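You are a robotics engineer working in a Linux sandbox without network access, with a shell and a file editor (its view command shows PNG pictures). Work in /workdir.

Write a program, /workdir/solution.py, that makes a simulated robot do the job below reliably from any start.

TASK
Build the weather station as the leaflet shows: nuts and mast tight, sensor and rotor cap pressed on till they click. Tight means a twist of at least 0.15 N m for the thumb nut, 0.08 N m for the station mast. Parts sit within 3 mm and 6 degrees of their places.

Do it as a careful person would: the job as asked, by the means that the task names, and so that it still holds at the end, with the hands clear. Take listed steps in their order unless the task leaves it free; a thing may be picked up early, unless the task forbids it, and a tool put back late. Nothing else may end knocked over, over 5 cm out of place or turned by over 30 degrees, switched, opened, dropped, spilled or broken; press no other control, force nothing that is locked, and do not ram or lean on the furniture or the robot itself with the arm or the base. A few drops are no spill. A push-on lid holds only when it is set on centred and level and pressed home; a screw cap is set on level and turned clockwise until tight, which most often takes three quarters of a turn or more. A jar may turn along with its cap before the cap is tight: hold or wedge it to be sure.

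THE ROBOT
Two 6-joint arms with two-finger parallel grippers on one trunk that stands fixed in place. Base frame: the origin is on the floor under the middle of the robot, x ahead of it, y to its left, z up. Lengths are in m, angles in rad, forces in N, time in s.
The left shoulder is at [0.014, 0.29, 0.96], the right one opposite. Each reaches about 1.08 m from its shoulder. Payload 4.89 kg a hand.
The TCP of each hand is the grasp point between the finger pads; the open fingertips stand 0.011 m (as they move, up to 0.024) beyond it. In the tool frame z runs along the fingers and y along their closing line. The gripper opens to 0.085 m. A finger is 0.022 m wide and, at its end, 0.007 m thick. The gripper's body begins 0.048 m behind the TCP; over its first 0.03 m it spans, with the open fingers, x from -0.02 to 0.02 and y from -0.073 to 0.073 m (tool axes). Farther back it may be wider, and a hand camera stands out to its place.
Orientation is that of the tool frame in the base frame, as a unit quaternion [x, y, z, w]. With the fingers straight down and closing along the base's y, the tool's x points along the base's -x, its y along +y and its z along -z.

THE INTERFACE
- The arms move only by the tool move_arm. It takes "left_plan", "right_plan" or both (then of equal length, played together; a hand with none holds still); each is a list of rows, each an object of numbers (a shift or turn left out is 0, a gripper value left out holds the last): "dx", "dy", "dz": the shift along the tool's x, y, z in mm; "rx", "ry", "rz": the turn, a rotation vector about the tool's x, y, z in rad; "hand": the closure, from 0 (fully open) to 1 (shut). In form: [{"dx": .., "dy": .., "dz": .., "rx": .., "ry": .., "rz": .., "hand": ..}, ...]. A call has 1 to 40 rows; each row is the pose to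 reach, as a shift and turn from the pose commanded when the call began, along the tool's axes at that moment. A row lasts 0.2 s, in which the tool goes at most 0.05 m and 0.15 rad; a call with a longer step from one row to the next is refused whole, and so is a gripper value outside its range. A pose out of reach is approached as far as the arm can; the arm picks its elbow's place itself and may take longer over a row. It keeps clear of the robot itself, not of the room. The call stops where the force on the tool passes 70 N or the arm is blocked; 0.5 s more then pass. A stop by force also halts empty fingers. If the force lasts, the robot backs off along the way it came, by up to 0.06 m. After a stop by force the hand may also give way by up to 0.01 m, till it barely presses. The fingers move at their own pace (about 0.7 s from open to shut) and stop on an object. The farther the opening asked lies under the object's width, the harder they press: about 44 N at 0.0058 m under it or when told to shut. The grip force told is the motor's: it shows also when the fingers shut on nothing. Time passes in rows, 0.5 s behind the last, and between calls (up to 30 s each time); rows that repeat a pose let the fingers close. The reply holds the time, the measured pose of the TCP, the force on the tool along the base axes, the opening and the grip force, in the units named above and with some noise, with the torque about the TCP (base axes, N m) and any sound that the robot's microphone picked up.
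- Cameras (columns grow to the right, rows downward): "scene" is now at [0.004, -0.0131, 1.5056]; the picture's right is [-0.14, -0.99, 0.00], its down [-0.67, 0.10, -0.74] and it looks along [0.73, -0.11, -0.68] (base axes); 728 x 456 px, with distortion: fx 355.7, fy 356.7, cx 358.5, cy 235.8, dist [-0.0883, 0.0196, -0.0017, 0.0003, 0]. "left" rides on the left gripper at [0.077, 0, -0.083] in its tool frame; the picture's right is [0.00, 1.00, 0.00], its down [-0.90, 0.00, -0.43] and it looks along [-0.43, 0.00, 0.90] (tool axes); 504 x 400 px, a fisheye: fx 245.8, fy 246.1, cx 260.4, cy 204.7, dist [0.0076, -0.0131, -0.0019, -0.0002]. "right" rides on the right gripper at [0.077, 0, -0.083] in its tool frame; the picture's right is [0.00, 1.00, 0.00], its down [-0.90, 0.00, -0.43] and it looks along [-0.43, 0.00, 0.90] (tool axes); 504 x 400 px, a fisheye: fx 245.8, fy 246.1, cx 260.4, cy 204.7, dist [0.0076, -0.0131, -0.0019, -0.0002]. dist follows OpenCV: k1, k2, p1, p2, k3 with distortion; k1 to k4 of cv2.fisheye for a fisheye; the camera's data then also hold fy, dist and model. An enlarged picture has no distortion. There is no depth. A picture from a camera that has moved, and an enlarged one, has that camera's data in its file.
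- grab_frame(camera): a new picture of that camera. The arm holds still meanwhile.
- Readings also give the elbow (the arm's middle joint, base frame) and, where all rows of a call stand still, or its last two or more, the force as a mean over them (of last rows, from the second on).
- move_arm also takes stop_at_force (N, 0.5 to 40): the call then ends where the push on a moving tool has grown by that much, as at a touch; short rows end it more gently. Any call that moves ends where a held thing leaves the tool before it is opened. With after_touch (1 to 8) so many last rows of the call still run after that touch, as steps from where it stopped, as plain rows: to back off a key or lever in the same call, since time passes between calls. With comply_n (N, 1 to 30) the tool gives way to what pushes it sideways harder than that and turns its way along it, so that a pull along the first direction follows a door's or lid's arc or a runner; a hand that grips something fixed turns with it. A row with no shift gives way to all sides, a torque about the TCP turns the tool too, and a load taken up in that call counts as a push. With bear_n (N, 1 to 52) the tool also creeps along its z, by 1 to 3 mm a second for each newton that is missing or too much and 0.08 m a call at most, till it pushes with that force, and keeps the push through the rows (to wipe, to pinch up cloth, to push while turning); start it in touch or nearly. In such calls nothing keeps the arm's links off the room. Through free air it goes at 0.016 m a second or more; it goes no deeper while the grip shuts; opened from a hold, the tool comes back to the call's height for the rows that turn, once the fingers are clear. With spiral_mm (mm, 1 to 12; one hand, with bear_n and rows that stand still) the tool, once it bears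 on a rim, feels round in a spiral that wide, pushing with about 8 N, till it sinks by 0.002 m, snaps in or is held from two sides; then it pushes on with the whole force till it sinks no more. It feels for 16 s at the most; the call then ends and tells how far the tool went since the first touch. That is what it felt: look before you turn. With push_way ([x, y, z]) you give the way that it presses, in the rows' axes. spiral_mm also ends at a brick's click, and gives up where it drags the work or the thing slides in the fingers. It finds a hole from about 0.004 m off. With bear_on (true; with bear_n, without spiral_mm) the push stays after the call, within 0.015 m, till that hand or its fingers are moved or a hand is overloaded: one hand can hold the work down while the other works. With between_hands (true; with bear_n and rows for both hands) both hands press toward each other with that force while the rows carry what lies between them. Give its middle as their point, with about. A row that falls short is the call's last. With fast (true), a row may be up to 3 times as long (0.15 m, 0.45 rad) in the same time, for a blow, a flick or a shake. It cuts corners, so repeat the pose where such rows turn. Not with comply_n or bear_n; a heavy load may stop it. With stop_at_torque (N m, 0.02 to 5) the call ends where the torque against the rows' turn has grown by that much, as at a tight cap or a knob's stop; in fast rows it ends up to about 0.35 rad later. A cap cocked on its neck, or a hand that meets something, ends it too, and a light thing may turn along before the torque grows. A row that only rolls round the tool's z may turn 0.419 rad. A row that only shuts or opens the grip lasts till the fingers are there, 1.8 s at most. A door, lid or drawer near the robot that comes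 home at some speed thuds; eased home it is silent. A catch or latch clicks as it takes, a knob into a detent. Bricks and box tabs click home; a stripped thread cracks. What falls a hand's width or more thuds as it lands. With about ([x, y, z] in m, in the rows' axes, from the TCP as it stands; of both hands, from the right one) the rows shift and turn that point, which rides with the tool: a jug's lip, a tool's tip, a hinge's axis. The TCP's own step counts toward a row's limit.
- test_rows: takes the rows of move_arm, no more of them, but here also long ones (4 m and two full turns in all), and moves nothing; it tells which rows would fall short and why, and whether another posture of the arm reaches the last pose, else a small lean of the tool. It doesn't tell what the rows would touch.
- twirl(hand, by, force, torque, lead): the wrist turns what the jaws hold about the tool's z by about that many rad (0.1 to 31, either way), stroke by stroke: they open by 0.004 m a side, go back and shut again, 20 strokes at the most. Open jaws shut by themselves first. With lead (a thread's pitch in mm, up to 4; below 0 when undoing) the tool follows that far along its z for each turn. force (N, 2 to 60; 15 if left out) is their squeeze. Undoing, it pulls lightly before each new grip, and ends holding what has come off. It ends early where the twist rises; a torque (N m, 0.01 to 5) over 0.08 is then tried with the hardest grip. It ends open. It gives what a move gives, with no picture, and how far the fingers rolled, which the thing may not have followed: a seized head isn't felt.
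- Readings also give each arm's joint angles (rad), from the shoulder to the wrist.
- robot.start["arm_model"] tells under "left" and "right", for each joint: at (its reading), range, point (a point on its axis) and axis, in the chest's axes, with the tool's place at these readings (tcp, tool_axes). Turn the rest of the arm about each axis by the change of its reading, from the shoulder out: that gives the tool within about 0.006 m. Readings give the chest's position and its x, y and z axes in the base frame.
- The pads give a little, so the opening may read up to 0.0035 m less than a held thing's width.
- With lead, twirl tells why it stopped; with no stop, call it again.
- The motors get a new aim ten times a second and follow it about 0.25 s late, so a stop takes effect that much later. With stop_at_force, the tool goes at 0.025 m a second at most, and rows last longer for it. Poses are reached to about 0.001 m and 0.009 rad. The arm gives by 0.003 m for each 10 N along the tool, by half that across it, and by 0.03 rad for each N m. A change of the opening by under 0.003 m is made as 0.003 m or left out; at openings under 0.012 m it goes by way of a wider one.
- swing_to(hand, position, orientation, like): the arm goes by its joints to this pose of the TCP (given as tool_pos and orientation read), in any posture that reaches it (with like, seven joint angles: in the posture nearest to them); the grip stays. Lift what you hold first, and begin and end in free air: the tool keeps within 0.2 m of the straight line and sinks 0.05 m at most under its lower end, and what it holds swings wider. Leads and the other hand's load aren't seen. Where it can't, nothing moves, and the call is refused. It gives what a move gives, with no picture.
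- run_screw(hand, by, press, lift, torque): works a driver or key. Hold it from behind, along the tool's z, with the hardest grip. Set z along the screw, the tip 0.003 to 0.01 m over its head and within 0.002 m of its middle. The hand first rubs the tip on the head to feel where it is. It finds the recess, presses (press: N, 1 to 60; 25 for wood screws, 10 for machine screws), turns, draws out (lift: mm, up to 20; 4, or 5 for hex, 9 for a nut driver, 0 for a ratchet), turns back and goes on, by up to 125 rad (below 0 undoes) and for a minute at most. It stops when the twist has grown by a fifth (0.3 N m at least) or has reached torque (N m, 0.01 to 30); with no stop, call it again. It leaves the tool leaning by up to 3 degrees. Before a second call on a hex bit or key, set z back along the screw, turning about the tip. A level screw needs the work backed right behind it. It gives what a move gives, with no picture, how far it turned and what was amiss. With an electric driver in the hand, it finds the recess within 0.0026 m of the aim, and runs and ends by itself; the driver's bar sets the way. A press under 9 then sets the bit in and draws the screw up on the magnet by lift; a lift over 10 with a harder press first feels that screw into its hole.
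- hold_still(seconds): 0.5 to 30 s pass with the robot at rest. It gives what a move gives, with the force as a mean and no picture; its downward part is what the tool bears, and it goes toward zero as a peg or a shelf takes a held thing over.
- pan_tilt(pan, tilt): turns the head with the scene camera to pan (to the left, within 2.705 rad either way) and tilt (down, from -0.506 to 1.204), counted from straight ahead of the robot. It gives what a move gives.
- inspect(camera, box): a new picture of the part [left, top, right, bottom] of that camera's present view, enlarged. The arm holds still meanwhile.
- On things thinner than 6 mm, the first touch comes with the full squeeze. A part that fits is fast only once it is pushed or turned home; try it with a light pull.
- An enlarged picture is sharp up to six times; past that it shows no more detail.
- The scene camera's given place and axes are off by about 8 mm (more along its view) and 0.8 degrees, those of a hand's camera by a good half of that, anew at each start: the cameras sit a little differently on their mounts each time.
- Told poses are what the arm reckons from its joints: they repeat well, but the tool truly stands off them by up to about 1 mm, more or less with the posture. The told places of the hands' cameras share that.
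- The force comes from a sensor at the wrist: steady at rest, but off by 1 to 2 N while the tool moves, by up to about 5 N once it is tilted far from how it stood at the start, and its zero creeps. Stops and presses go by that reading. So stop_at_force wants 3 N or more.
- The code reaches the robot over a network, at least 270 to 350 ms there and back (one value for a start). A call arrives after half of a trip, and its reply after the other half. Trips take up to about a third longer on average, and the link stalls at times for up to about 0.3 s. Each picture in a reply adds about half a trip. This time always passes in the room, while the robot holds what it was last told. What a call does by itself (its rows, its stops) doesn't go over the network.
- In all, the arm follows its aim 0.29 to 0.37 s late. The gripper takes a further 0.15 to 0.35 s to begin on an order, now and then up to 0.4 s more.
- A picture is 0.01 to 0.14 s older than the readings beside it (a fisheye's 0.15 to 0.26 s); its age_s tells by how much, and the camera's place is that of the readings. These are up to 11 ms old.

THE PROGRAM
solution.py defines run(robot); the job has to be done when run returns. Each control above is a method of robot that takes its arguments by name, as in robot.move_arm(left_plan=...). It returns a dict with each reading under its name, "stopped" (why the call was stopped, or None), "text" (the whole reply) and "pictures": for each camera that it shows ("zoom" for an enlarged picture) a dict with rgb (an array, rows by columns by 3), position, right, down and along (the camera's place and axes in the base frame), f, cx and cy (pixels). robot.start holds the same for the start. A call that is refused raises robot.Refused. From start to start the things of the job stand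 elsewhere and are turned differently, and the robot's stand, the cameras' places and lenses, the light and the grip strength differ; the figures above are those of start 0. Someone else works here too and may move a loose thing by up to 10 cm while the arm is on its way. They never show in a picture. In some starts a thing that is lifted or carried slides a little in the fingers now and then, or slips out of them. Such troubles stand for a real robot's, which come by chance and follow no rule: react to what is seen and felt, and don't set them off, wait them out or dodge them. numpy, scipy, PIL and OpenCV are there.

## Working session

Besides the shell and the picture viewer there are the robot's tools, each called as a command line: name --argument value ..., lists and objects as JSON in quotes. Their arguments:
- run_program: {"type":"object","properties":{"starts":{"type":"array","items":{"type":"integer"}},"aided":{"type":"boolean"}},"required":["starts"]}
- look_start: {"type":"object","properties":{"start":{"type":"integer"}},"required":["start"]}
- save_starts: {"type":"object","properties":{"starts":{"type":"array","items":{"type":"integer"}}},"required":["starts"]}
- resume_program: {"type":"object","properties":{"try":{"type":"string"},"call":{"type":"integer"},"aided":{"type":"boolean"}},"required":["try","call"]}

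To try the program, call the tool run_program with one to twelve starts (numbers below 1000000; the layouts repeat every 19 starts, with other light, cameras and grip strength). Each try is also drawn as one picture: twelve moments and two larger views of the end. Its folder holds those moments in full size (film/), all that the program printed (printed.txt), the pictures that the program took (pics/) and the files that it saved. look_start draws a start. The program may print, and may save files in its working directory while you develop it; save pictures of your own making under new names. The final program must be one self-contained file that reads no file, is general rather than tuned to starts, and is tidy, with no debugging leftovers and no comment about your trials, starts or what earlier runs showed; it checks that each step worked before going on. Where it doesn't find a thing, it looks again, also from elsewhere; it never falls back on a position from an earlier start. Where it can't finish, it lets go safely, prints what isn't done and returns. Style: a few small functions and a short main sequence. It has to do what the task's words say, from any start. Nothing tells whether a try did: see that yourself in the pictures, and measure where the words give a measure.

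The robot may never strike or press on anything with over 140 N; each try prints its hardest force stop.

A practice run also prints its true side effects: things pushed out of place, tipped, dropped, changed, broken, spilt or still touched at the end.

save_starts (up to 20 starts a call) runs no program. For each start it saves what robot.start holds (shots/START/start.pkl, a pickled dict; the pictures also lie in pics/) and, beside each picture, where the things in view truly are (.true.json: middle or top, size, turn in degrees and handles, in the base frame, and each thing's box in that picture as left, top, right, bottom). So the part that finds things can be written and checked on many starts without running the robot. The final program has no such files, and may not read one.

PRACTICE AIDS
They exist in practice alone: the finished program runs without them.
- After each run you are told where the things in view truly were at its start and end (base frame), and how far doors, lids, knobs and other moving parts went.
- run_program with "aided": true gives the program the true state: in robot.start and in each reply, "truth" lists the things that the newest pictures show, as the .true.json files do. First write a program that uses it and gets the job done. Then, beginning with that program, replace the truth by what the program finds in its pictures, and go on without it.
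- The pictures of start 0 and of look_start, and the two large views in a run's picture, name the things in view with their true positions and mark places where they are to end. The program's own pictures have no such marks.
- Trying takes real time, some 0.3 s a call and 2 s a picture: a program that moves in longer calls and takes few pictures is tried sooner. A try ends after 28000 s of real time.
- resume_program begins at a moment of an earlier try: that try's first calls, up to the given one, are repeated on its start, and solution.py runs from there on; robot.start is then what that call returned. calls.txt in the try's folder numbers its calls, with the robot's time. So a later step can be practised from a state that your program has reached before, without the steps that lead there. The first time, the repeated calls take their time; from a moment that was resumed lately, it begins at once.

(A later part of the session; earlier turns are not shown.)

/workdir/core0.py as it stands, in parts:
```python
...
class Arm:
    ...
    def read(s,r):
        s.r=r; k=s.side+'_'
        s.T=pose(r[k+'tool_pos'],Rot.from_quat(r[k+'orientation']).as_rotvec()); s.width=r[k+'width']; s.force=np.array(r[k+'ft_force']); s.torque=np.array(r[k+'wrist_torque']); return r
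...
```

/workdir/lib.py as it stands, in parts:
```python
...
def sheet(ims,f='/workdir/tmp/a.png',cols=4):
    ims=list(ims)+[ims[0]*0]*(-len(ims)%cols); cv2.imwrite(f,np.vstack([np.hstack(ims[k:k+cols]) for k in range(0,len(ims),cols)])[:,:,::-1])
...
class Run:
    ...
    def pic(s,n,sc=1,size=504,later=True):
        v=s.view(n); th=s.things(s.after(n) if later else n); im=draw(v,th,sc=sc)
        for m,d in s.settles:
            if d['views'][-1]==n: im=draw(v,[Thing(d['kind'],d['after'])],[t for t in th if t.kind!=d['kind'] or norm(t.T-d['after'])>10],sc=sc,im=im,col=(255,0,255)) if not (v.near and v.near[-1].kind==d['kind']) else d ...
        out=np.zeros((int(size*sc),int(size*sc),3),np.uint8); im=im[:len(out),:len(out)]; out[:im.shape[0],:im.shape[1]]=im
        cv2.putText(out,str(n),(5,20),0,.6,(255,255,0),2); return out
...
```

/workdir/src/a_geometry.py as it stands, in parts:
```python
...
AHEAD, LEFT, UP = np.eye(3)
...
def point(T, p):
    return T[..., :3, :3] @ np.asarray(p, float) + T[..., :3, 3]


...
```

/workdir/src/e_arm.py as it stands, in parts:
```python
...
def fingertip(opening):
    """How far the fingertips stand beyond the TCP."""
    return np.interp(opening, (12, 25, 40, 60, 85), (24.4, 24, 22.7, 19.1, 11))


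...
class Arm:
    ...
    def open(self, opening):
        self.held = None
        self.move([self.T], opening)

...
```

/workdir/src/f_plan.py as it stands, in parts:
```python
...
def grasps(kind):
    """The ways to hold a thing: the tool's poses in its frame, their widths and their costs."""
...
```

```bash
cd /workdir; ls runs | tail -12; cat lib.py | head -70; cat dev.py; cat chk.py
```

```text
026_start167
027_start151
028_start193
028_start194
028_start196
028_start198
028_start199
028_start200
028_start202
028_start204
028_start206
028_start207
import glob as _g
for _f in sorted(_g.glob('/workdir/src/[a-z]_*.py')): exec(compile(open(_f).read(),_f,'exec'))
def draw(view,things,others=None,sc=1,im=None,col=(0,255,0)):
    im=cv2.resize(np.uint8(view.rgb),None,fx=sc,fy=sc) if im is None else im
    for t in things:
        P,S=view.edges(t,things if others is None else others)
        for a,b in zip((view.project(carried(t.T,P-S*.3))+.5)*sc-.5,(view.project(carried(t.T,P+S*.3))+.5)*sc-.5):
            cv2.line(im,tuple(np.round(a*16).astype(int)),tuple(np.round(b*16).astype(int)),col,1,cv2.LINE_AA,4)
    return im
def sheet(ims,f='/workdir/tmp/a.png',cols=4):
    ims=list(ims)+[ims[0]*0]*(-len(ims)%cols); cv2.imwrite(f,np.vstack([np.hstack(ims[k:k+cols]) for k in range(0,len(ims),cols)])[:,:,::-1])
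PAL=dict(table=(70,50,40),wood=(200,150,90),grass=(60,110,20),green=(0,170,120),blue=(60,120,255),white=(255,255,255),grey=(170,0,200),yellow=(255,230,0),orange=(255,120,0),red=(255,0,0))
def classes(view):
    ev=view.colours(); return np.uint8(sum(np.maximum(ev[k],0)[...,None]*np.array(c) for k,c in PAL.items()))
import pickle
def stream(f):
    f=open(f,'rb')
    while True:
        try: yield pickle.load(f)
        except (EOFError,pickle.UnpicklingError): return
class Run:
    "a recorded run: R.view(n), R.things(n), R.settles, R.calls[n]"
    def __init__(s,name):
        s.dir=_g.glob(f'/workdir/runs/{name}*' if '_' in str(name) else f'/workdir/runs/*_start{name}')[0] if '_' in str(name) else sorted(_g.glob(f'/workdir/runs/*_start{name}'))[-1]
        s.calls=[c for c in stream(s.dir+'/rec.pkl') if not isinstance(c[2],str)]
        for c in s.calls[1:]:
            if c[0]!='inspect': c[2]['pictures']={}
        s.looks={}; s.settles=[]; s.cams={}
        for n,w,d in stream(s.dir+'/snap.pkl'):
            if w=='look': s.looks[n]=d
            elif w=='settle': s.settles.append((n,d))
        for n,d in s.looks.items():
            c=s.cams.setdefault(d['side'],Camera()); c.error,c.table=d['error'],d['table']
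    def view(s,n):
        p=dict(s.calls[n][2]['pictures']['zoom']); p['rgb']=cv2.imdecode(p['rgb'],1); d=s.looks[n]
        v=View(p,s.cams[d['side']],[Thing(*t) for t in d['near']]); v.n=n; return v
    def things(s,n,groups=('fixtures','station','loose')): return [Thing(*t) for g in groups for t in s.looks[n][g]]
    def after(s,n): return min([m for m in s.looks if m>n] or [n])
    def pic(s,n,sc=1,size=504,later=True):
        v=s.view(n); th=s.things(s.after(n) if later else n); im=draw(v,th,sc=sc)
        for m,d in s.settles:
            if d['views'][-1]==n: im=draw(v,[Thing(d['kind'],d['after'])],[t for t in th if t.kind!=d['kind'] or norm(t.T-d['after'])>10],sc=sc,im=im,col=(255,0,255)) if not (v.near and v.near[-1].kind==d['kind']) else draw(View_without(v),[Thing(d['kind'],d['after'])],[],sc=sc,im=im,col=(255,0,255))
        out=np.zeros((int(size*sc),int(size*sc),3),np.uint8); im=im[:len(out),:len(out)]; out[:im.shape[0],:im.shape[1]]=im
        cv2.putText(out,str(n),(5,20),0,.6,(255,255,0),2); return out
def View_without(v):
    import copy; v=copy.copy(v); v.near=v.near[:-1]; return v
def recal(R,zs=.2,quiet=False):
    ns=sorted(R.looks); log=open(R.dir+'/log.txt').read().split('\n')
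    for c in [int(l.split()[0]) for l in log if '> calibrate' in l]:
        vs=[n for n in ns if n>c][:6]; th=R.things(R.after(vs[-1])); views=[R.view(n) for n in vs]
        t=min([t for t in th if t.kind in('foot','louvre','roof')],key=lambda t:sum(norm(v.project(t.middle)-v.size/2) for v in views))
        t.T=pose(np.r_[t.T[:2,3],TABLE])@spin(turn_of(t.T)[2]); views[0].camera.error=views[0].camera.error.copy()
        for _ in 0,1: fit(t,views,th,(8,8,zs,.001,.001,.08),reaches=(8,6,4,3,3,3),camera=views[0].camera)
        if not quiet: print(t.kind,t.T[:3,3].round(1),views[0].camera.error[:3,3].round(1),turn_of(views[0].camera.error).round(4))


# ================= development footer (never part of the final program)
import pickle as _pickle, time as _time, traceback as _tb
class _D: log=None; n=0; t=0.; views=0; depth=0; arms=None; scene=None; hook=None; snap=None; limit=3600
def _say(*a):
    if a and str(a[0])=='>' and a[1].startswith('mount'): a=(*a,_time.strftime('%H:%M:%S'))
    print(f'{_D.n:4d} {_D.t:6.1f} {_time.process_time():5.1f} '+'  '*_D.depth+' '.join(map(str,a)),file=_D.log,flush=True)
def _snap(what,d):
    if _D.snap: _pickle.dump((_D.n,what,d),_D.snap); _D.snap.flush()
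def _s(x):
    if isinstance(x,Thing): return f'{x.kind}({x.T[0,3]:.1f},{x.T[1,3]:.1f},{x.T[2,3]-740:.1f} up{x.T[2,2]:.2f}'+(f' c{x.credit:.2f})' if x.credit<9 else ')')
    if isinstance(x,Arm): return x.name
    if isinstance(x,View): return f'v{getattr(x,"n","?")}'
    if isinstance(x,Step): return f'{x.kind}#{[s is x for s in STEPS].index(True)+1}'
    if isinstance(x,Options): return f'{x.arm.name}:{x.possible.sum()}'
    if isinstance(x,np.ndarray):
        if x.shape==(4,4): return f'[{x[0,3]:.1f},{x[1,3]:.1f},{x[2,3]-740:.1f} lean{lean_of(x):.2f}]'
        return str(x.round(1).tolist()) if x.size<7 else f'arr{x.shape}'
    if isinstance(x,(list,tuple)):
        if x and isinstance(x[0],Arm) and len(x)==2 and isinstance(x[1],Arm): return ''
        return '('+' '.join(map(_s,x[:8]))+')'
    if isinstance(x,(float,np.floating)): return f'{x:.2f}'
    if isinstance(x,(Scene,dict)): return ''
    return getattr(x,'__name__',None) or str(x)
def _trace(owner,name,enter=True):
    f=owner[name] if isinstance(owner,dict) else getattr(owner,name)
    @functools.wraps(f)
    def g(*a,**k):
        head=name+' '+' '.join(map(_s,a))
        if enter: _say('>',head)
        if _D.hook: _D.hook(name,a,k)
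        _D.depth+=enter
        try: r=f(*a,**k)
        except (Mishap,Unfinished) as e:
            _D.depth-=enter; _say('!',name,repr(e)); raise
        _D.depth-=enter
        if r is not None or not enter: _say('<' if enter else '=',name if enter else head,'->',_s(r))
        return r
    if isinstance(owner,dict): owner[name]=g
    else: setattr(owner,name,g)
for _n in 'survey calibrate stand_foot mount look_over bring find examine take relay hand_over set_down put_aside tip_over rake lower press_home screw_nut screw_mast twirl carry_foot survey_round check_grasp'.split():
    if _n in globals(): _trace(globals(),_n)
for _n in 'is_seated plan_site plan_relay plan_handover plan_rake best_pair'.split():
    if _n in globals(): _trace(globals(),_n,False)
for _k,_v in FINISH.items(): FINISH[_k]=globals()[_v.__name__]
_trace(Arm,'touch',False)
_settle=settle
def settle(thing,views,others,*a,**k):
    T=thing.T; m=thing.middle; r=_settle(thing,views,others,*a,**k)
    _say('  settle',_s(thing),_s(views),'moved',_s(thing.middle-m),'turn',(turn_of(thing.T@inv(T))*100).round(1).tolist(),f'share {r:.2f}')
    _snap('settle',dict(kind=thing.kind,before=T,after=thing.T,views=[getattr(v,'n',0) for v in views],share=r))
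    if _D.hook: _D.hook('settled',(thing,views,others,T),{})
    return r
def _changes(name):
    f=getattr(Scene,name)
    def g(self,*a,**k):
        old=list(self.loose); r=f(self,*a,**k)
        d=['+'+_s(t) for t in self.loose if t not in old]+['-'+_s(t) for t in old if t not in self.loose]
        if d: _say(' ',name,' '.join(d))
        if _D.hook: _D.hook(name,(self,*a),k)
        return r
    setattr(Scene,name,g)
for _n in ('discover','forget','locate'): _changes(_n)
_route=Arm.route
def _route2(self,goal,spheres):
    try: return _route(self,goal,spheres)
    except Mishap:
        _say('NO ROUTE',self.name,_s(self.T),_s(goal),self.joints(np.array([self.T,goal])).round(2).tolist())
        _pickle.dump((self.name,self.T,goal,spheres,[(t.kind,t.T) for t in self.obstacles()]),open('noroute.pkl','wb')); raise
Arm.route=_route2
_look=Arm.look
def _look2(self,*a,**k):
    v=_look(self,*a,**k); v.n=_D.n; sc=self.scene
    L=lambda ts:[(t.kind,t.T) for t in ts]
    _snap('look',dict(side=self.name,error=self.camera.error,table=self.camera.table,near=L(v.near),fixtures=L(sc.fixtures),station=L(sc.station),loose=L(sc.loose),T=self.T,width=self.width,grasp=self.grasp if self.held else None))
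    return v
Arm.look=_look2
_init=Arm.__init__
def _init2(self,*a):
    _init(self,*a); _D.arms=((_D.arms or [])+[self])[-2:]; _D.scene=self.scene
Arm.__init__=_init2
class _Recorder:
    def __init__(s,robot,rec):
        s.r,s.start,s.Refused,s.rec=robot,robot.start,robot.Refused,rec
        if rec: _pickle.dump(('start',{},robot.start),rec); rec.flush()
    def __getattr__(s,k):
        def f(**kw):
            try: r=getattr(s.r,k)(**kw)
            except s.Refused as e:
                _say('REFUSED',k,e)
                if s.rec: _pickle.dump((k,kw,str(e)),s.rec); s.rec.flush()
                raise
            _D.n+=1; _D.t=r.get('t',_D.t)
            if _D.t>_D.limit: raise RuntimeError('time limit')
            if s.rec:
                q=dict(r); q['pictures']={c:{**p,'rgb':cv2.imencode('.png',p['rgb'])[1]} for c,p in (r.get('pictures') or {}).items()}
                _pickle.dump((k,kw,q),s.rec); s.rec.flush()
            extra=[l for l in r.get('text','').split('\n') if l and not l.startswith(('t:','left_','right_','chest','head','left joints','right joints','pictures'))]
            side='left' if 'left_plan' in kw or kw.get('hand')=='left' else 'right'
            opts={a:b for a,b in kw.items() if not a.endswith('plan') and a!='push_way'}
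            if k not in('inspect','grab_frame','hold_still') and (extra or opts):
                _say(f'  [{k} {side} {opts}] z={r[side+"_tool_pos"][2]*1000-740:.1f} w={r[side+"_width"]*1000:.1f} F={r[side+"_ft_force"]}',' | '.join(extra).replace("the force on the tool changed by as much as was asked; the commanded pose now lies on the row's line, as far along as the tool got",'force')[:400])
            return r
        return f
_run=run
def run(robot,log='log.txt',rec='rec.pkl',snap='snap.pkl'):
    _D.snap=snap and open(snap,'wb'); _D.log=open(log,'w'); _D.n=_D.depth=0
    try: _run(_Recorder(robot,rec and open(rec,'wb')))
    except Exception:
        _say(_tb.format_exc()); print(_tb.format_exc()[-600:])
    _say('END',' '.join(map(_s,_D.scene.station))); print(f'calls {_D.n} t {_D.t:.0f} cpu {_time.process_time():.0f} mem {__import__("resource").getrusage(0).ru_maxrss//1024}')
"python chk.py BATCH: clicks, torques and contacts of each try"
import sys,glob,re
exec(open('/workdir/lib.py').read())
for d in sorted(glob.glob(f'/workdir/runs/{sys.argv[1]}_*')):
    L=open(d+'/log.txt').read(); calls=[c for c in stream(d+'/rec.pkl') if not isinstance(c[2],str)]
    hs=[c[2] for c in calls if c[0]=='hold_still']; side='left' if re.findall(r"\[twirl (\w+)",L)[-1]=='left' else 'right'
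    tz=np.array([r[side+'_wrist_torque'][2] for r in hs]); tz=tz[:len(tz)//3*3].reshape(-1,3).mean(1)
    F=max(norm(c[2].get(s+'_ft_force') or [0]) for c in calls for s in('left','right'))
    print(d[-8:],'snaps',L.count('heard: snap'),'nut stops',L.count('< twirl -> the twist at the wrist rose'),'hard',L.count('< twirl -> it turns too hard'),'mast tz',(tz-tz[0]).round(2).tolist(),'leant',L.count('leant'),'spirals',L.count('spiral_mm'),'maxF',round(F),'relays',L.count('> relay'),'rakes',L.count('> rake'),'refused',L.count('REFUSED'),'noroute',L.count('NO ROUTE'))
```

```bash
cd /workdir; grep -n -B8 -A6 "between the fingers" runs/028_start204/log.txt | cut -c1-220 | head -80; echo ------; grep -n -B10 -A6 "between the fingers" runs/028_start202/log.txt | cut -c1-220 | head -50
```

```text
688- 536 1785.5 104.2     < find -> (cup(883.7,-286.6,6.8 up0.02 c1.33) (v534 v536))
689- 536 1785.5 104.3     = best_pair (left:0 right:54) (left:2 right:2) -> None
690- 536 1785.5 104.3     = plan_handover  cup(883.7,-286.6,6.8 up0.02 c1.33) left:0 right:2 -> None
691- 536 1785.5 104.4     = plan_handover  cup(883.7,-286.6,6.8 up0.02 c1.33) right:54 left:2 -> (988 25 [902.6,-15.3,75.5 lean2.36])
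692- 536 1785.5 104.4     > take right:54 988 cup(883.7,-286.6,6.8 up0.02 c1.33) (v534 v536)
693- 538 1791.5 104.7         settle cup(883.6,-286.9,7.0 up0.02 c1.33) (v534 v536 v538) moved [-0.1, -0.2, 0.2] turn [-0.0, -0.0, -0.0] share 0.75
694- 540 1796.8 104.7         [move_arm right {'stop_at_force': 5.0}] z=36.6 w=41.2 F=[0.6, -0.8, 0.9] 
695- 540 1796.8 104.7       = touch right [840.6,-295.2,36.8 lean0.08] -> 0.82
696: 542 1800.6 104.7     ! take Mishap('the cup was not between the fingers')
697: 542 1800.6 104.7   ! bring Mishap('the cup was not between the fingers')
698: 542 1800.6 104.7 ! mount Mishap('the cup was not between the fingers')
699- 545 1810.7 104.8 > mount  cup#18 20:50:23
700- 545 1810.7 104.8   > look_over  cup#18
701- 547 1813.1 105.2       settle hub(699.5,44.4,195.1 up1.00) (v547) moved [0.0, 0.0, 0.3] turn [-0.0, -0.0, -0.1] share 0.86
702- 547 1813.1 105.2   < look_over -> False
703- 547 1813.1 105.2   > bring  cup#18
704- 547 1813.1 105.2     > find  cup
--
756- 590 1916.8 112.3     < find -> (cup(882.0,-275.9,7.0 up0.02 c1.33) (v588 v590))
757- 590 1916.8 112.5     = best_pair (left:0 right:79) (left:2 right:2) -> None
758- 590 1916.8 112.5     = plan_handover  cup(882.0,-275.9,7.0 up0.02 c1.33) left:0 right:2 -> None
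759- 590 1916.8 112.6     = plan_handover  cup(882.0,-275.9,7.0 up0.02 c1.33) right:79 left:2 -> (988 25 [902.6,-15.3,75.5 lean2.36])
760- 590 1916.8 112.6     > take right:79 988 cup(882.0,-275.9,7.0 up0.02 c1.33) (v588 v590)
761- 592 1923.5 112.9         settle cup(881.9,-276.0,6.9 up0.02 c1.33) (v588 v590 v592) moved [-0.1, -0.0, -0.1] turn [0.0, -0.0, -0.1] share 0.82
762- 594 1928.6 112.9         [move_arm right {'stop_at_force': 5.0}] z=37.6 w=42.0 F=[0.6, -1.2, 0.8] 
763- 594 1928.6 112.9       = touch right [843.2,-296.2,37.0 lean0.07] -> 0.95
764: 596 1932.5 112.9     ! take Mishap('the cup was not between the fingers')
765: 596 1932.5 112.9   ! bring Mishap('the cup was not between the fingers')
766: 596 1932.5 112.9 ! mount Mishap('the cup was not between the fingers')
767- 599 1942.8 113.0 > mount  cup#19 20:53:14
768- 599 1942.8 113.0   > look_over  cup#19
769- 601 1945.6 113.4       settle hub(699.9,44.2,195.4 up1.00) (v601) moved [0.0, -0.0, 0.3] turn [0.0, -0.0, -0.2] share 0.92
770- 601 1945.6 113.4   < look_over -> False
771- 601 1945.6 113.4   > bring  cup#19
772- 601 1945.6 113.4     > find  cup
------
203- 195  468.6  41.7           settle spacer(949.1,-3.3,2.2 up-0.00 c0.59) (v193 v195) moved [0.8, 0.2, -5.2] turn [0.0, 0.0, 0.5] share 0.40
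204- 195  468.6  41.9           settle spacer(962.7,0.4,3.6 up-0.00 c0.60) (v193 v195) moved [-0.9, -0.5, -3.9] turn [-0.0, 0.0, -2.0] share 0.35
205- 195  468.6  42.0           locate +spacer(957.0,-5.7,1.1 up1.00 c1.31) -spacer(955.5,-5.2,-0.0 up1.00 c1.12)
206- 195  468.6  42.0       < examine -> (spacer(957.0,-5.7,1.1 up1.00 c1.31) (v193 v195))
207- 195  468.6  42.0     < find -> (spacer(957.0,-5.7,1.1 up1.00 c1.31) (v193 v195))
208- 195  468.6  43.4     = best_pair (left:22 right:23) (left:81 right:81) -> (right:23 right:81 323)
209- 195  468.6  43.4     > take right:23 323 spacer(957.0,-5.7,1.1 up1.00 c1.31) (v193 v195)
210- 198  479.4  43.8         settle spacer(956.9,-5.7,1.2 up1.00 c1.31) (v193 v195 v198) moved [-0.0, 0.0, 0.1] turn [0.0, 0.0, -0.0] share 0.68
211- 200  484.5  43.8         [move_arm right {'stop_at_force': 5.0}] z=30.6 w=24.8 F=[-0.8, -0.4, -0.1] 
212- 200  484.5  43.8       = touch right [945.5,-9.4,30.5 lean0.26] -> 0.21
213: 202  487.8  43.8     ! take Mishap('the spacer was not between the fingers')
214: 202  487.8  43.8   ! bring Mishap('the spacer was not between the fingers')
215: 202  487.8  43.8 ! mount Mishap('the spacer was not between the fingers')
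216- 204  491.5  43.8 > mount  spacer#3 20:15:22
217- 204  491.5  43.8   > look_over  spacer#3
218- 206  494.4  44.0       settle foot(714.7,-90.0,-0.5 up1.00 c1.28) (v206) moved [-0.1, -0.1, -0.6] turn [-0.0, 0.0, 0.0] share 0.95
219- 206  494.4  44.0   < look_over -> False
220- 206  494.4  44.0   > bring  spacer#3
221- 206  494.4  44.0     > find  spacer
```

```bash
cd /workdir; cat > tmp/m1.py <<'E'
exec(open('/workdir/lib.py').read())
R=Run('028_start204')
for n in (539,540,541,542,593,594,595,596):
    c=R.calls[n]; r=c[2]; print(n,c[0],r['right_width'],r['right_finger_force'],r['right_ft_force'],r['stopped'],r.get('heard'))
G,W,C=grasps('cup'); print(G[988].round(2),W[988],C[988], point(G[988],fingertip(W[988])*UP))
ims=[R.pic(n) for n in (538,545,592,599)]
R=Run('028_start202')
for n in (199,200,201,202):
    c=R.calls[n]; r=c[2]; print(n,c[0],r['right_width'],r['right_finger_force'],r['right_ft_force'],r['stopped'],r.get('heard'))
G,W,C=grasps('spacer'); print(G[323].round(2),W[323],C[323], point(G[323],fingertip(W[323])*UP))
ims+=[R.pic(n) for n in (198,204)]
sheet(ims,cols=3)
E
python tmp/m1.py; grep -n "take .*cup" runs/028_*/log.txt | cut -c1-140 | awk '{print $1,$6,$7,$8}' | head -60
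```

```text
539 move_arm 0.0412 0.1 [0.7, -1.3, 1.3] None None
540 move_arm 0.0412 0.0 [0.6, -0.8, 0.9] None None
541 move_arm 0.0087 36.0 [1.4, -2.4, 2.6] None None
542 move_arm 0.0416 0.0 [0.6, -1.3, 0.9] None None
593 move_arm 0.042 0.0 [0.5, -1.0, 1.0] None None
594 move_arm 0.042 0.0 [0.6, -1.2, 0.8] None None
595 move_arm 0.0087 35.8 [0.9, -1.1, 0.8] None None
596 move_arm 0.0416 0.0 [0.7, -0.8, 0.7] None None
[[ 0.97  0.   -0.26 48.41]
 [-0.26  0.   -0.97 21.18]
 [ 0.    1.    0.    4.  ]
 [ 0.    0.    0.    1.  ]] 32.0 2.0 [42.35295239 -1.41481457  4.        ]
199 move_arm 0.0248 0.0 [-0.6, 0.1, -0.2] None None
200 move_arm 0.0248 0.0 [-0.8, -0.4, -0.1] None None
201 move_arm 0.0 27.6 [-1.5, -0.7, -1.2] None None
202 move_arm 0.0248 0.1 [-1.3, -0.3, -0.9] None None
[[ -0.97   0.     0.26 -12.02]
 [  0.     1.     0.     0.  ]
 [ -0.26   0.    -0.97  29.3 ]
 [  0.     0.     0.     1.  ]] 15 2.35 [-5.7262046   0.          5.82456338]
runs/028_start193/log.txt:668: take right:145 1084
runs/028_start193/log.txt:710: take right:95 1084
runs/028_start193/log.txt:752: take right:236 988
runs/028_start194/log.txt:635: take right:124 1037
runs/028_start194/log.txt:678: take right:53 988
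runs/028_start194/log.txt:721: take right:87 1036
runs/028_start196/log.txt:629: take left:91 1036
runs/028_start196/log.txt:671: take left:130 1084
runs/028_start196/log.txt:714: take right:122 1036
runs/028_start198/log.txt:627: take left:9 1308
runs/028_start198/log.txt:670: take right:124 1036
runs/028_start198/log.txt:713: take right:96 1577
runs/028_start199/log.txt:662: take left:84 1725
runs/028_start199/log.txt:705: take right:164 1036
runs/028_start199/log.txt:748: take right:257 1084
runs/028_start200/log.txt:636: take left:41 1309
runs/028_start200/log.txt:678: take left:2 982
runs/028_start200/log.txt:721: take right:283 1084
runs/028_start202/log.txt:82: take right:123 1037
runs/028_start202/log.txt:709: take right:218 1036
runs/028_start202/log.txt:751: take left:25 1032
runs/028_start202/log.txt:797: take right:211 1083
runs/028_start202/log.txt:818: take left:180 1085
runs/028_start204/log.txt:649: take right:282 1084
runs/028_start204/log.txt:692: take right:54 988
runs/028_start204/log.txt:696: take Mishap('the cup
runs/028_start204/log.txt:716: take left:18 1229
runs/028_start204/log.txt:760: take right:79 988
runs/028_start204/log.txt:764: take Mishap('the cup
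runs/028_start204/log.txt:786: take right:128 988
runs/028_start206/log.txt:684: take right:275 1085
runs/028_start206/log.txt:727: take right:99 1036
runs/028_start206/log.txt:775: take right:32 1350
runs/028_start206/log.txt:797: take left:14 1308
runs/028_start207/log.txt:656: take right:78 1037
runs/028_start207/log.txt:702: take right:102 1036
runs/028_start207/log.txt:745: take right:109 1036
```

View /workdir/tmp/a.png

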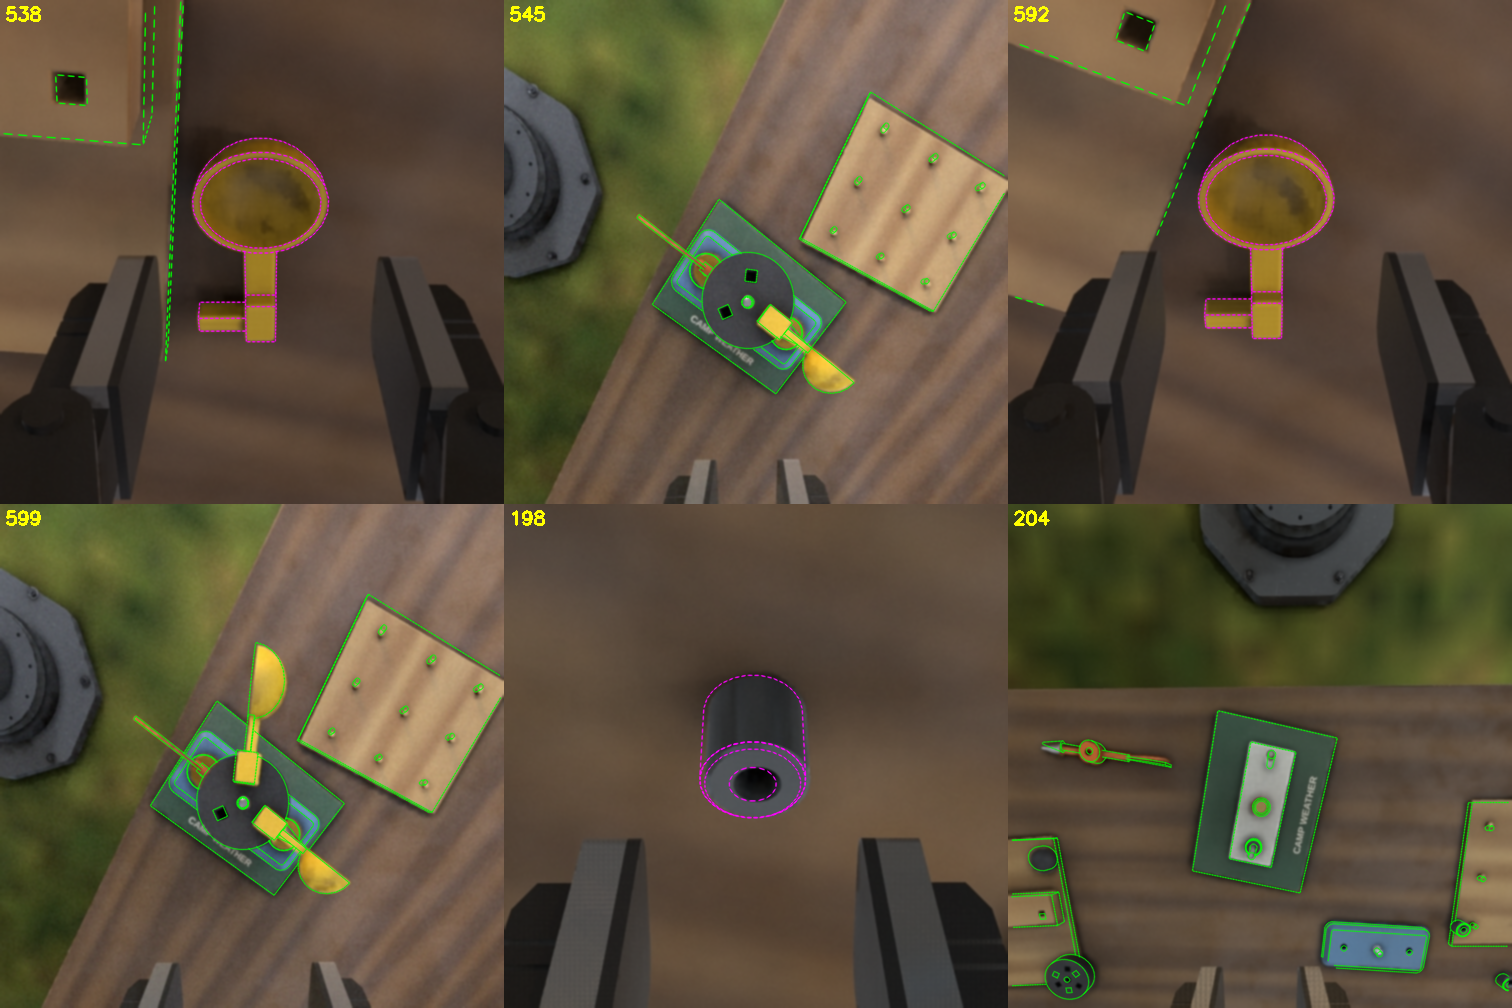

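```bash
cd /workdir; sed -n 221,240p runs/028_start202/log.txt | cut -c1-200; echo ...; sed -n 704,730p runs/028_start204/log.txt | cut -c1-200; echo ...;  sed -n 772,800p runs/028_start204/log.txt | cut -c1-200; sed -n 180,192p runs/028_start202/log.txt | cut -c1-200
```

```text
 206  494.4  44.0     > find  spacer
 206  494.4  44.0       > examine  spacer(845.5,133.8,8.0 up1.00 c1.16)
 211  508.7  45.2           settle spacer(846.2,134.2,8.3 up1.00 c1.19) (v209 v211) moved [-0.0, 0.0, 0.1] turn [-0.0, -0.0, 0.0] share 0.76
 211  508.7  45.5           settle spacer(852.4,129.7,17.1 up-0.00 c0.52) (v209 v211) moved [-1.4, 0.4, 1.6] turn [-0.0, -0.0, -1.7] share 0.32
 211  508.7  45.7           settle spacer(838.2,133.5,14.0 up-0.00 c0.61) (v209 v211) moved [0.7, -0.1, -1.3] turn [-0.0, 0.0, 0.7] share 0.39
 211  508.7  46.0           settle spacer(850.3,141.1,15.7 up-0.00 c0.63) (v209 v211) moved [-0.1, -0.0, 0.0] turn [0.0, -0.0, -0.3] share 0.35
 211  508.7  46.3           settle spacer(852.8,137.8,14.6 up0.00 c0.62) (v209 v211) moved [-0.1, -0.1, -0.5] turn [-0.0, 0.0, 0.0] share 0.35
 211  508.7  46.3           locate +spacer(846.2,134.2,8.3 up1.00 c1.26) -spacer(845.5,133.8,8.0 up1.00 c1.16)
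 211  508.7  46.3       < examine -> (spacer(846.2,134.2,8.3 up1.00 c1.26) (v209 v211))
 211  508.7  46.3     < find -> (spacer(846.2,134.2,8.3 up1.00 c1.26) (v209 v211))
 211  508.7  47.9     = best_pair (left:56 right:40) (left:81 right:81) -> (left:56 left:81 36)
 211  508.7  47.9     > take left:56 36 spacer(846.2,134.2,8.3 up1.00 c1.26) (v209 v211)
 213  515.2  48.3         settle spacer(846.2,134.3,8.1 up1.00 c1.26) (v209 v211 v213) moved [0.0, 0.0, -0.2] turn [0.0, -0.0, -0.0] share 0.67
 215  520.4  48.3         [move_arm left {'stop_at_force': 5.0}] z=34.4 w=24.8 F=[-0.6, 0.0, 0.9] 
 215  520.4  48.3       = touch left [846.2,134.3,34.9 lean0.00] -> 0.49
 217  524.1  48.3   < bring -> left
 218  527.8  48.3   > check_grasp left
 219  527.8  48.6       settle spacer(678.2,-82.7,135.8 up1.00) (v219) moved [-0.0, -0.0, -0.7] turn [-0.2, -0.1, 0.0] share 0.85
 219  527.8  48.6   < check_grasp -> v219
 219  527.8  48.7     settle foot(714.4,-89.0,0.2 up1.00 c1.28) (v219) moved [-0.3, 1.0, 0.1] turn [-0.0, -0.0, 0.1] share 0.62
...
 547 1813.1 105.2     > find  cup
 547 1813.1 105.2       > examine  cup(638.4,-400.9,7.4 up-0.01 c1.03)
 552 1826.4 106.1           settle cup(640.3,-401.5,6.4 up0.25 c0.81) (v550 v552) moved [1.5, -0.4, 0.2] turn [-8.6, -22.7, 4.2] share 0.80
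 552 1826.4 106.3           settle cup(646.5,-403.3,9.8 up-0.03 c0.72) (v550 v552) moved [0.6, -0.3, 6.8] turn [5.6, -6.5, 3.4] share 0.46
 552 1826.4 106.6           settle cup(643.9,-401.8,5.0 up0.25 c0.66) (v550 v552) moved [-2.8, -0.2, -0.1] turn [5.9, -23.9, -32.8] share 0.56
 552 1826.4 106.8           settle cup(641.4,-402.3,13.3 up-0.97 c0.81) (v550 v552) moved [-2.1, -1.0, 4.7] turn [-0.1, 6.7, 1.0] share 0.36
 552 1826.4 107.0           settle cup(644.1,-403.0,12.4 up1.00 c0.75) (v550 v552) moved [0.4, -0.3, -1.2] turn [-2.6, 2.2, -0.4] share 0.31
 552 1826.4 107.0           locate +cup(640.3,-401.5,6.4 up0.25 c1.30) -cup(638.4,-400.9,7.4 up-0.01 c1.03)
 552 1826.4 107.0       < examine -> (cup(640.3,-401.5,6.4 up0.25 c1.30) (v550 v552))
 552 1826.4 107.0     < find -> (cup(640.3,-401.5,6.4 up0.25 c1.30) (v550 v552))
 552 1826.4 107.2     = best_pair (left:18 right:124) (left:2 right:2) -> None
 552 1826.4 107.4     = plan_handover  cup(640.3,-401.5,6.4 up0.25 c1.30) left:18 right:2 -> (1229 24 [847.4,-14.7,75.5 lean2.36])
 552 1826.4 107.4     > take left:18 1229 cup(640.3,-401.5,6.4 up0.25 c1.30) (v550 v552)
 556 1842.1 107.7         settle cup(641.1,-401.9,6.5 up0.25 c1.30) (v556) moved [0.9, -0.4, 0.0] turn [0.0, 0.0, -0.1] share 0.84
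 558 1847.2 107.7         [move_arm left {'stop_at_force': 5.0}] z=33.3 w=42.0 F=[-1.0, 0.8, 0.5] 
 558 1847.2 107.7       = touch left [647.3,-351.3,33.7 lean0.27] -> 0.55
 560 1851.6 107.7     > hand_over left right [847.4,-14.7,75.5 lean2.36] [3.5,0.0,-714.1 lean0.00] 11.00
 561 1856.5 107.7       > check_grasp left (0.30 0.30 0.50 0.02 0.05 0.02) (2 0.50 3 0.10 0.20 0.10)
 562 1856.5 107.9           settle cup(848.0,-16.1,74.9 up0.70) (v562) moved [-0.3, -0.7, -0.3] turn [0.6, -1.8, 1.2] share 0.83
 562 1856.5 107.9       < check_grasp -> v562
 564 1862.6 108.1         settle cup(847.8,-15.0,75.2 up0.71) (v564) moved [-0.1, 0.6, -0.2] turn [-0.2, 1.8, -1.9] share 0.63
 566 1867.7 108.1         [move_arm right {'stop_at_force': 5.0}] z=94.4 w=20.7 F=[2.0, -2.3, 0.3] 
 566 1867.7 108.1       = touch right [851.1,-32.7,94.1 lean0.79] -> 0.75
 570 1878.8 108.1       > check_grasp right (1.50 0.50 1.50 0.00 0.06 0.00)
 571 1878.8 108.2           settle cup(848.1,-14.4,75.2 up0.71) (v571) moved [0.3, 0.6, -0.2] turn [-0.4, 0.9, 0.1] share 0.66
 571 1878.8 108.2       < check_grasp -> v571
 571 1878.8 108.2   < bring -> right
...
 601 1945.6 113.4     > find  cup
 604 1956.3 113.8         discover +cup(877.4,-264.4,7.1 up0.01 c1.31)
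 604 1956.3 113.8       > examine  cup(877.4,-264.4,7.1 up0.01 c1.31)
 608 1962.9 115.0           settle cup(877.0,-264.6,6.8 up0.02 c1.31) (v606 v608) moved [-0.0, 0.0, 0.0] turn [0.1, 0.3, 0.1] share 0.82
 608 1962.9 115.3           settle cup(872.2,-258.4,8.1 up-0.01 c0.82) (v606 v608) moved [1.0, 2.4, 3.8] turn [-4.7, 1.4, -4.8] share 0.46
 608 1962.9 115.6           settle cup(883.3,-275.5,5.0 up-0.00 c0.59) (v606 v608) moved [0.0, 0.1, -0.1] turn [-0.2, 0.7, 0.6] share 0.32
 608 1962.9 115.9           settle cup(873.1,-260.9,7.7 up1.00 c0.72) (v606 v608) moved [-1.8, 1.9, -4.5] turn [-5.3, 3.4, -0.7] share 0.33
 608 1962.9 116.3           settle cup(874.0,-261.7,7.7 up-0.95 c0.73) (v606 v608) moved [-0.1, -0.1, 0.1] turn [-0.1, 1.6, -0.3] share 0.27
 608 1962.9 116.3           locate +cup(877.0,-264.6,6.8 up0.02 c1.32) -cup(877.4,-264.4,7.1 up0.01 c1.31)
 608 1962.9 116.3       < examine -> (cup(877.0,-264.6,6.8 up0.02 c1.32) (v606 v608))
 608 1962.9 116.3     < find -> (cup(877.0,-264.6,6.8 up0.02 c1.32) (v606 v608))
 608 1962.9 116.5     = best_pair (left:0 right:128) (left:2 right:2) -> None
 608 1962.9 116.5     = plan_handover  cup(877.0,-264.6,6.8 up0.02 c1.32) left:0 right:2 -> None
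 608 1962.9 116.6     = plan_handover  cup(877.0,-264.6,6.8 up0.02 c1.32) right:128 left:2 -> (988 25 [902.6,-15.3,75.5 lean2.36])
 608 1962.9 116.6     > take right:128 988 cup(877.0,-264.6,6.8 up0.02 c1.32) (v606 v608)
 610 1969.2 117.0         settle cup(877.1,-264.8,6.9 up0.02 c1.32) (v606 v608 v610) moved [0.0, -0.2, 0.1] turn [0.0, -0.0, -0.1] share 0.79
 612 1974.6 117.0         [move_arm right {'stop_at_force': 5.0}] z=36.9 w=41.6 F=[0.3, -0.3, 1.0] 
 612 1974.6 117.0       = touch right [844.4,-294.0,36.8 lean0.08] -> 0.61
 614 1978.5 117.0     > hand_over right left [902.6,-15.3,75.5 lean2.36] [3.5,0.0,-714.1 lean0.00] 11.00
 615 1982.0 117.1       > check_grasp right (0.30 0.30 0.50 0.02 0.05 0.02) (2 0.50 3 0.10 0.20 0.10)
 616 1982.0 117.3           settle cup(903.0,-16.4,76.4 up0.69) (v616) moved [0.0, -0.5, -0.3] turn [-2.1, 0.1, -0.9] share 0.80
 616 1982.0 117.3       < check_grasp -> v616
 618 1988.5 117.5         settle cup(903.3,-17.0,76.2 up0.69) (v618) moved [0.2, -0.3, -0.4] turn [-0.4, -0.3, -1.2] share 0.56
 620 1993.8 117.5         [move_arm left {'stop_at_force': 5.0}] z=95.0 w=21.3 F=[0.7, 1.1, 0.1] 
 620 1993.8 117.5       = touch left [900.1,1.1,94.7 lean0.81] -> 0.73
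 624 2004.7 117.5       > check_grasp left (1.50 0.50 1.50 0.00 0.06 0.00)
 625 2004.7 117.6           settle cup(903.6,-17.9,76.9 up0.69) (v625) moved [0.3, -0.9, 0.4] turn [0.2, -1.0, -0.1] share 0.80
 625 2004.7 117.6       < check_grasp -> v625
 625 2004.7 117.6   < bring -> left
 180  435.1  39.0         [move_arm right {'stop_at_force': 5.0}] z=26.7 w=24.8 F=[-1.0, 0.3, -1.1] 
 180  435.1  39.0       = touch right [720.3,-237.6,27.0 lean0.00] -> 0.48
 182  439.1  39.0   < bring -> right
 183  442.2  39.1   > check_grasp right
 184  442.2  39.3       settle spacer(752.3,-97.7,137.2 up1.00) (v184) moved [0.2, 0.4, -0.3] turn [-0.1, 0.2, -0.1] share 0.86
 184  442.2  39.3   < check_grasp -> v184
 184  442.2  39.4     settle foot(714.4,-90.5,0.1 up1.00 c1.28) (v184) moved [-0.1, 0.0, 0.0] turn [-0.0, 0.0, 0.6] share 0.82
 184  442.2  39.4   > lower right spacer#2 [751.3,-98.1,84.9 lean0.00]
 186  451.1  39.5       [move_arm right {'stop_at_force': 5.0}] z=84.5 w=14.0 F=[-0.9, 0.3, -0.4] 
 186  451.1  39.5     = touch right [751.4,-98.8,84.9 lean0.00] -> 0.76
 186  451.1  39.5   < lower -> True
 189  455.9  39.6     settle spacer(750.8,-97.8,50.1 up1.00) (v189) moved [-0.9, 0.2, 0.1] turn [-0.0, 0.0, 0.0] share 0.78
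 189  455.9  39.6   = is_seated  spacer#2 (v189) -> True
```

```bash
cd /workdir; grep -l Traceback runs/*/log.txt; for f in $(grep -l Traceback runs/*/log.txt); do echo $f; grep -A40 Traceback $f | grep -E "Error|error" | head -2; done; awk 'length>100 {print FILENAME": "FNR": "length}' src/*.py
```

```text
runs/019_start76/log.txt
runs/019_start78/log.txt
runs/019_start80/log.txt
runs/019_start85/log.txt
runs/019_start91/log.txt
runs/024_start115/log.txt
runs/025_start115/log.txt
runs/019_start76/log.txt
KeyError: 't'
runs/019_start78/log.txt
KeyError: 't'
runs/019_start80/log.txt
KeyError: 't'
runs/019_start85/log.txt
KeyError: 't'
runs/019_start91/log.txt
KeyError: 't'
runs/024_start115/log.txt
cv2.error: OpenCV(4.12.0) /io/opencv/modules/imgproc/src/templmatch.cpp:1168: error: (-215:Assertion failed) (depth == CV_8U || depth == CV_32F) && type == _templ.type() && _img.dims() <= 2 in function 'matchTemplate'
runs/025_start115/log.txt
    if _D.t>_D.limit: raise RuntimeError('time limit')
RuntimeError: time limit
src/b_shapes.py: 130: 108
src/b_shapes.py: 131: 102
src/c_vision.py: 90: 102
src/d_find.py: 116: 101
src/d_find.py: 158: 104
src/d_find.py: 175: 102
src/d_find.py: 230: 105
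src/d_find.py: 236: 102
src/e_arm.py: 81: 103
src/e_arm.py: 120: 104
src/e_arm.py: 215: 101
src/e_arm.py: 234: 105
src/e_arm.py: 238: 102
src/e_arm.py: 254: 103
src/f_plan.py: 16: 103
src/f_plan.py: 70: 101
src/f_plan.py: 79: 104
src/f_plan.py: 92: 101
src/f_plan.py: 100: 101
src/f_plan.py: 147: 105
src/f_plan.py: 213: 101
src/g_hands.py: 25: 101
src/g_hands.py: 36: 102
src/g_hands.py: 90: 103
src/g_hands.py: 174: 102
src/g_hands.py: 246: 102
src/h_job.py: 5: 102
src/h_job.py: 111: 105
src/h_job.py: 190: 101
src/h_job.py: 196: 102
src/h_job.py: 220: 101
```

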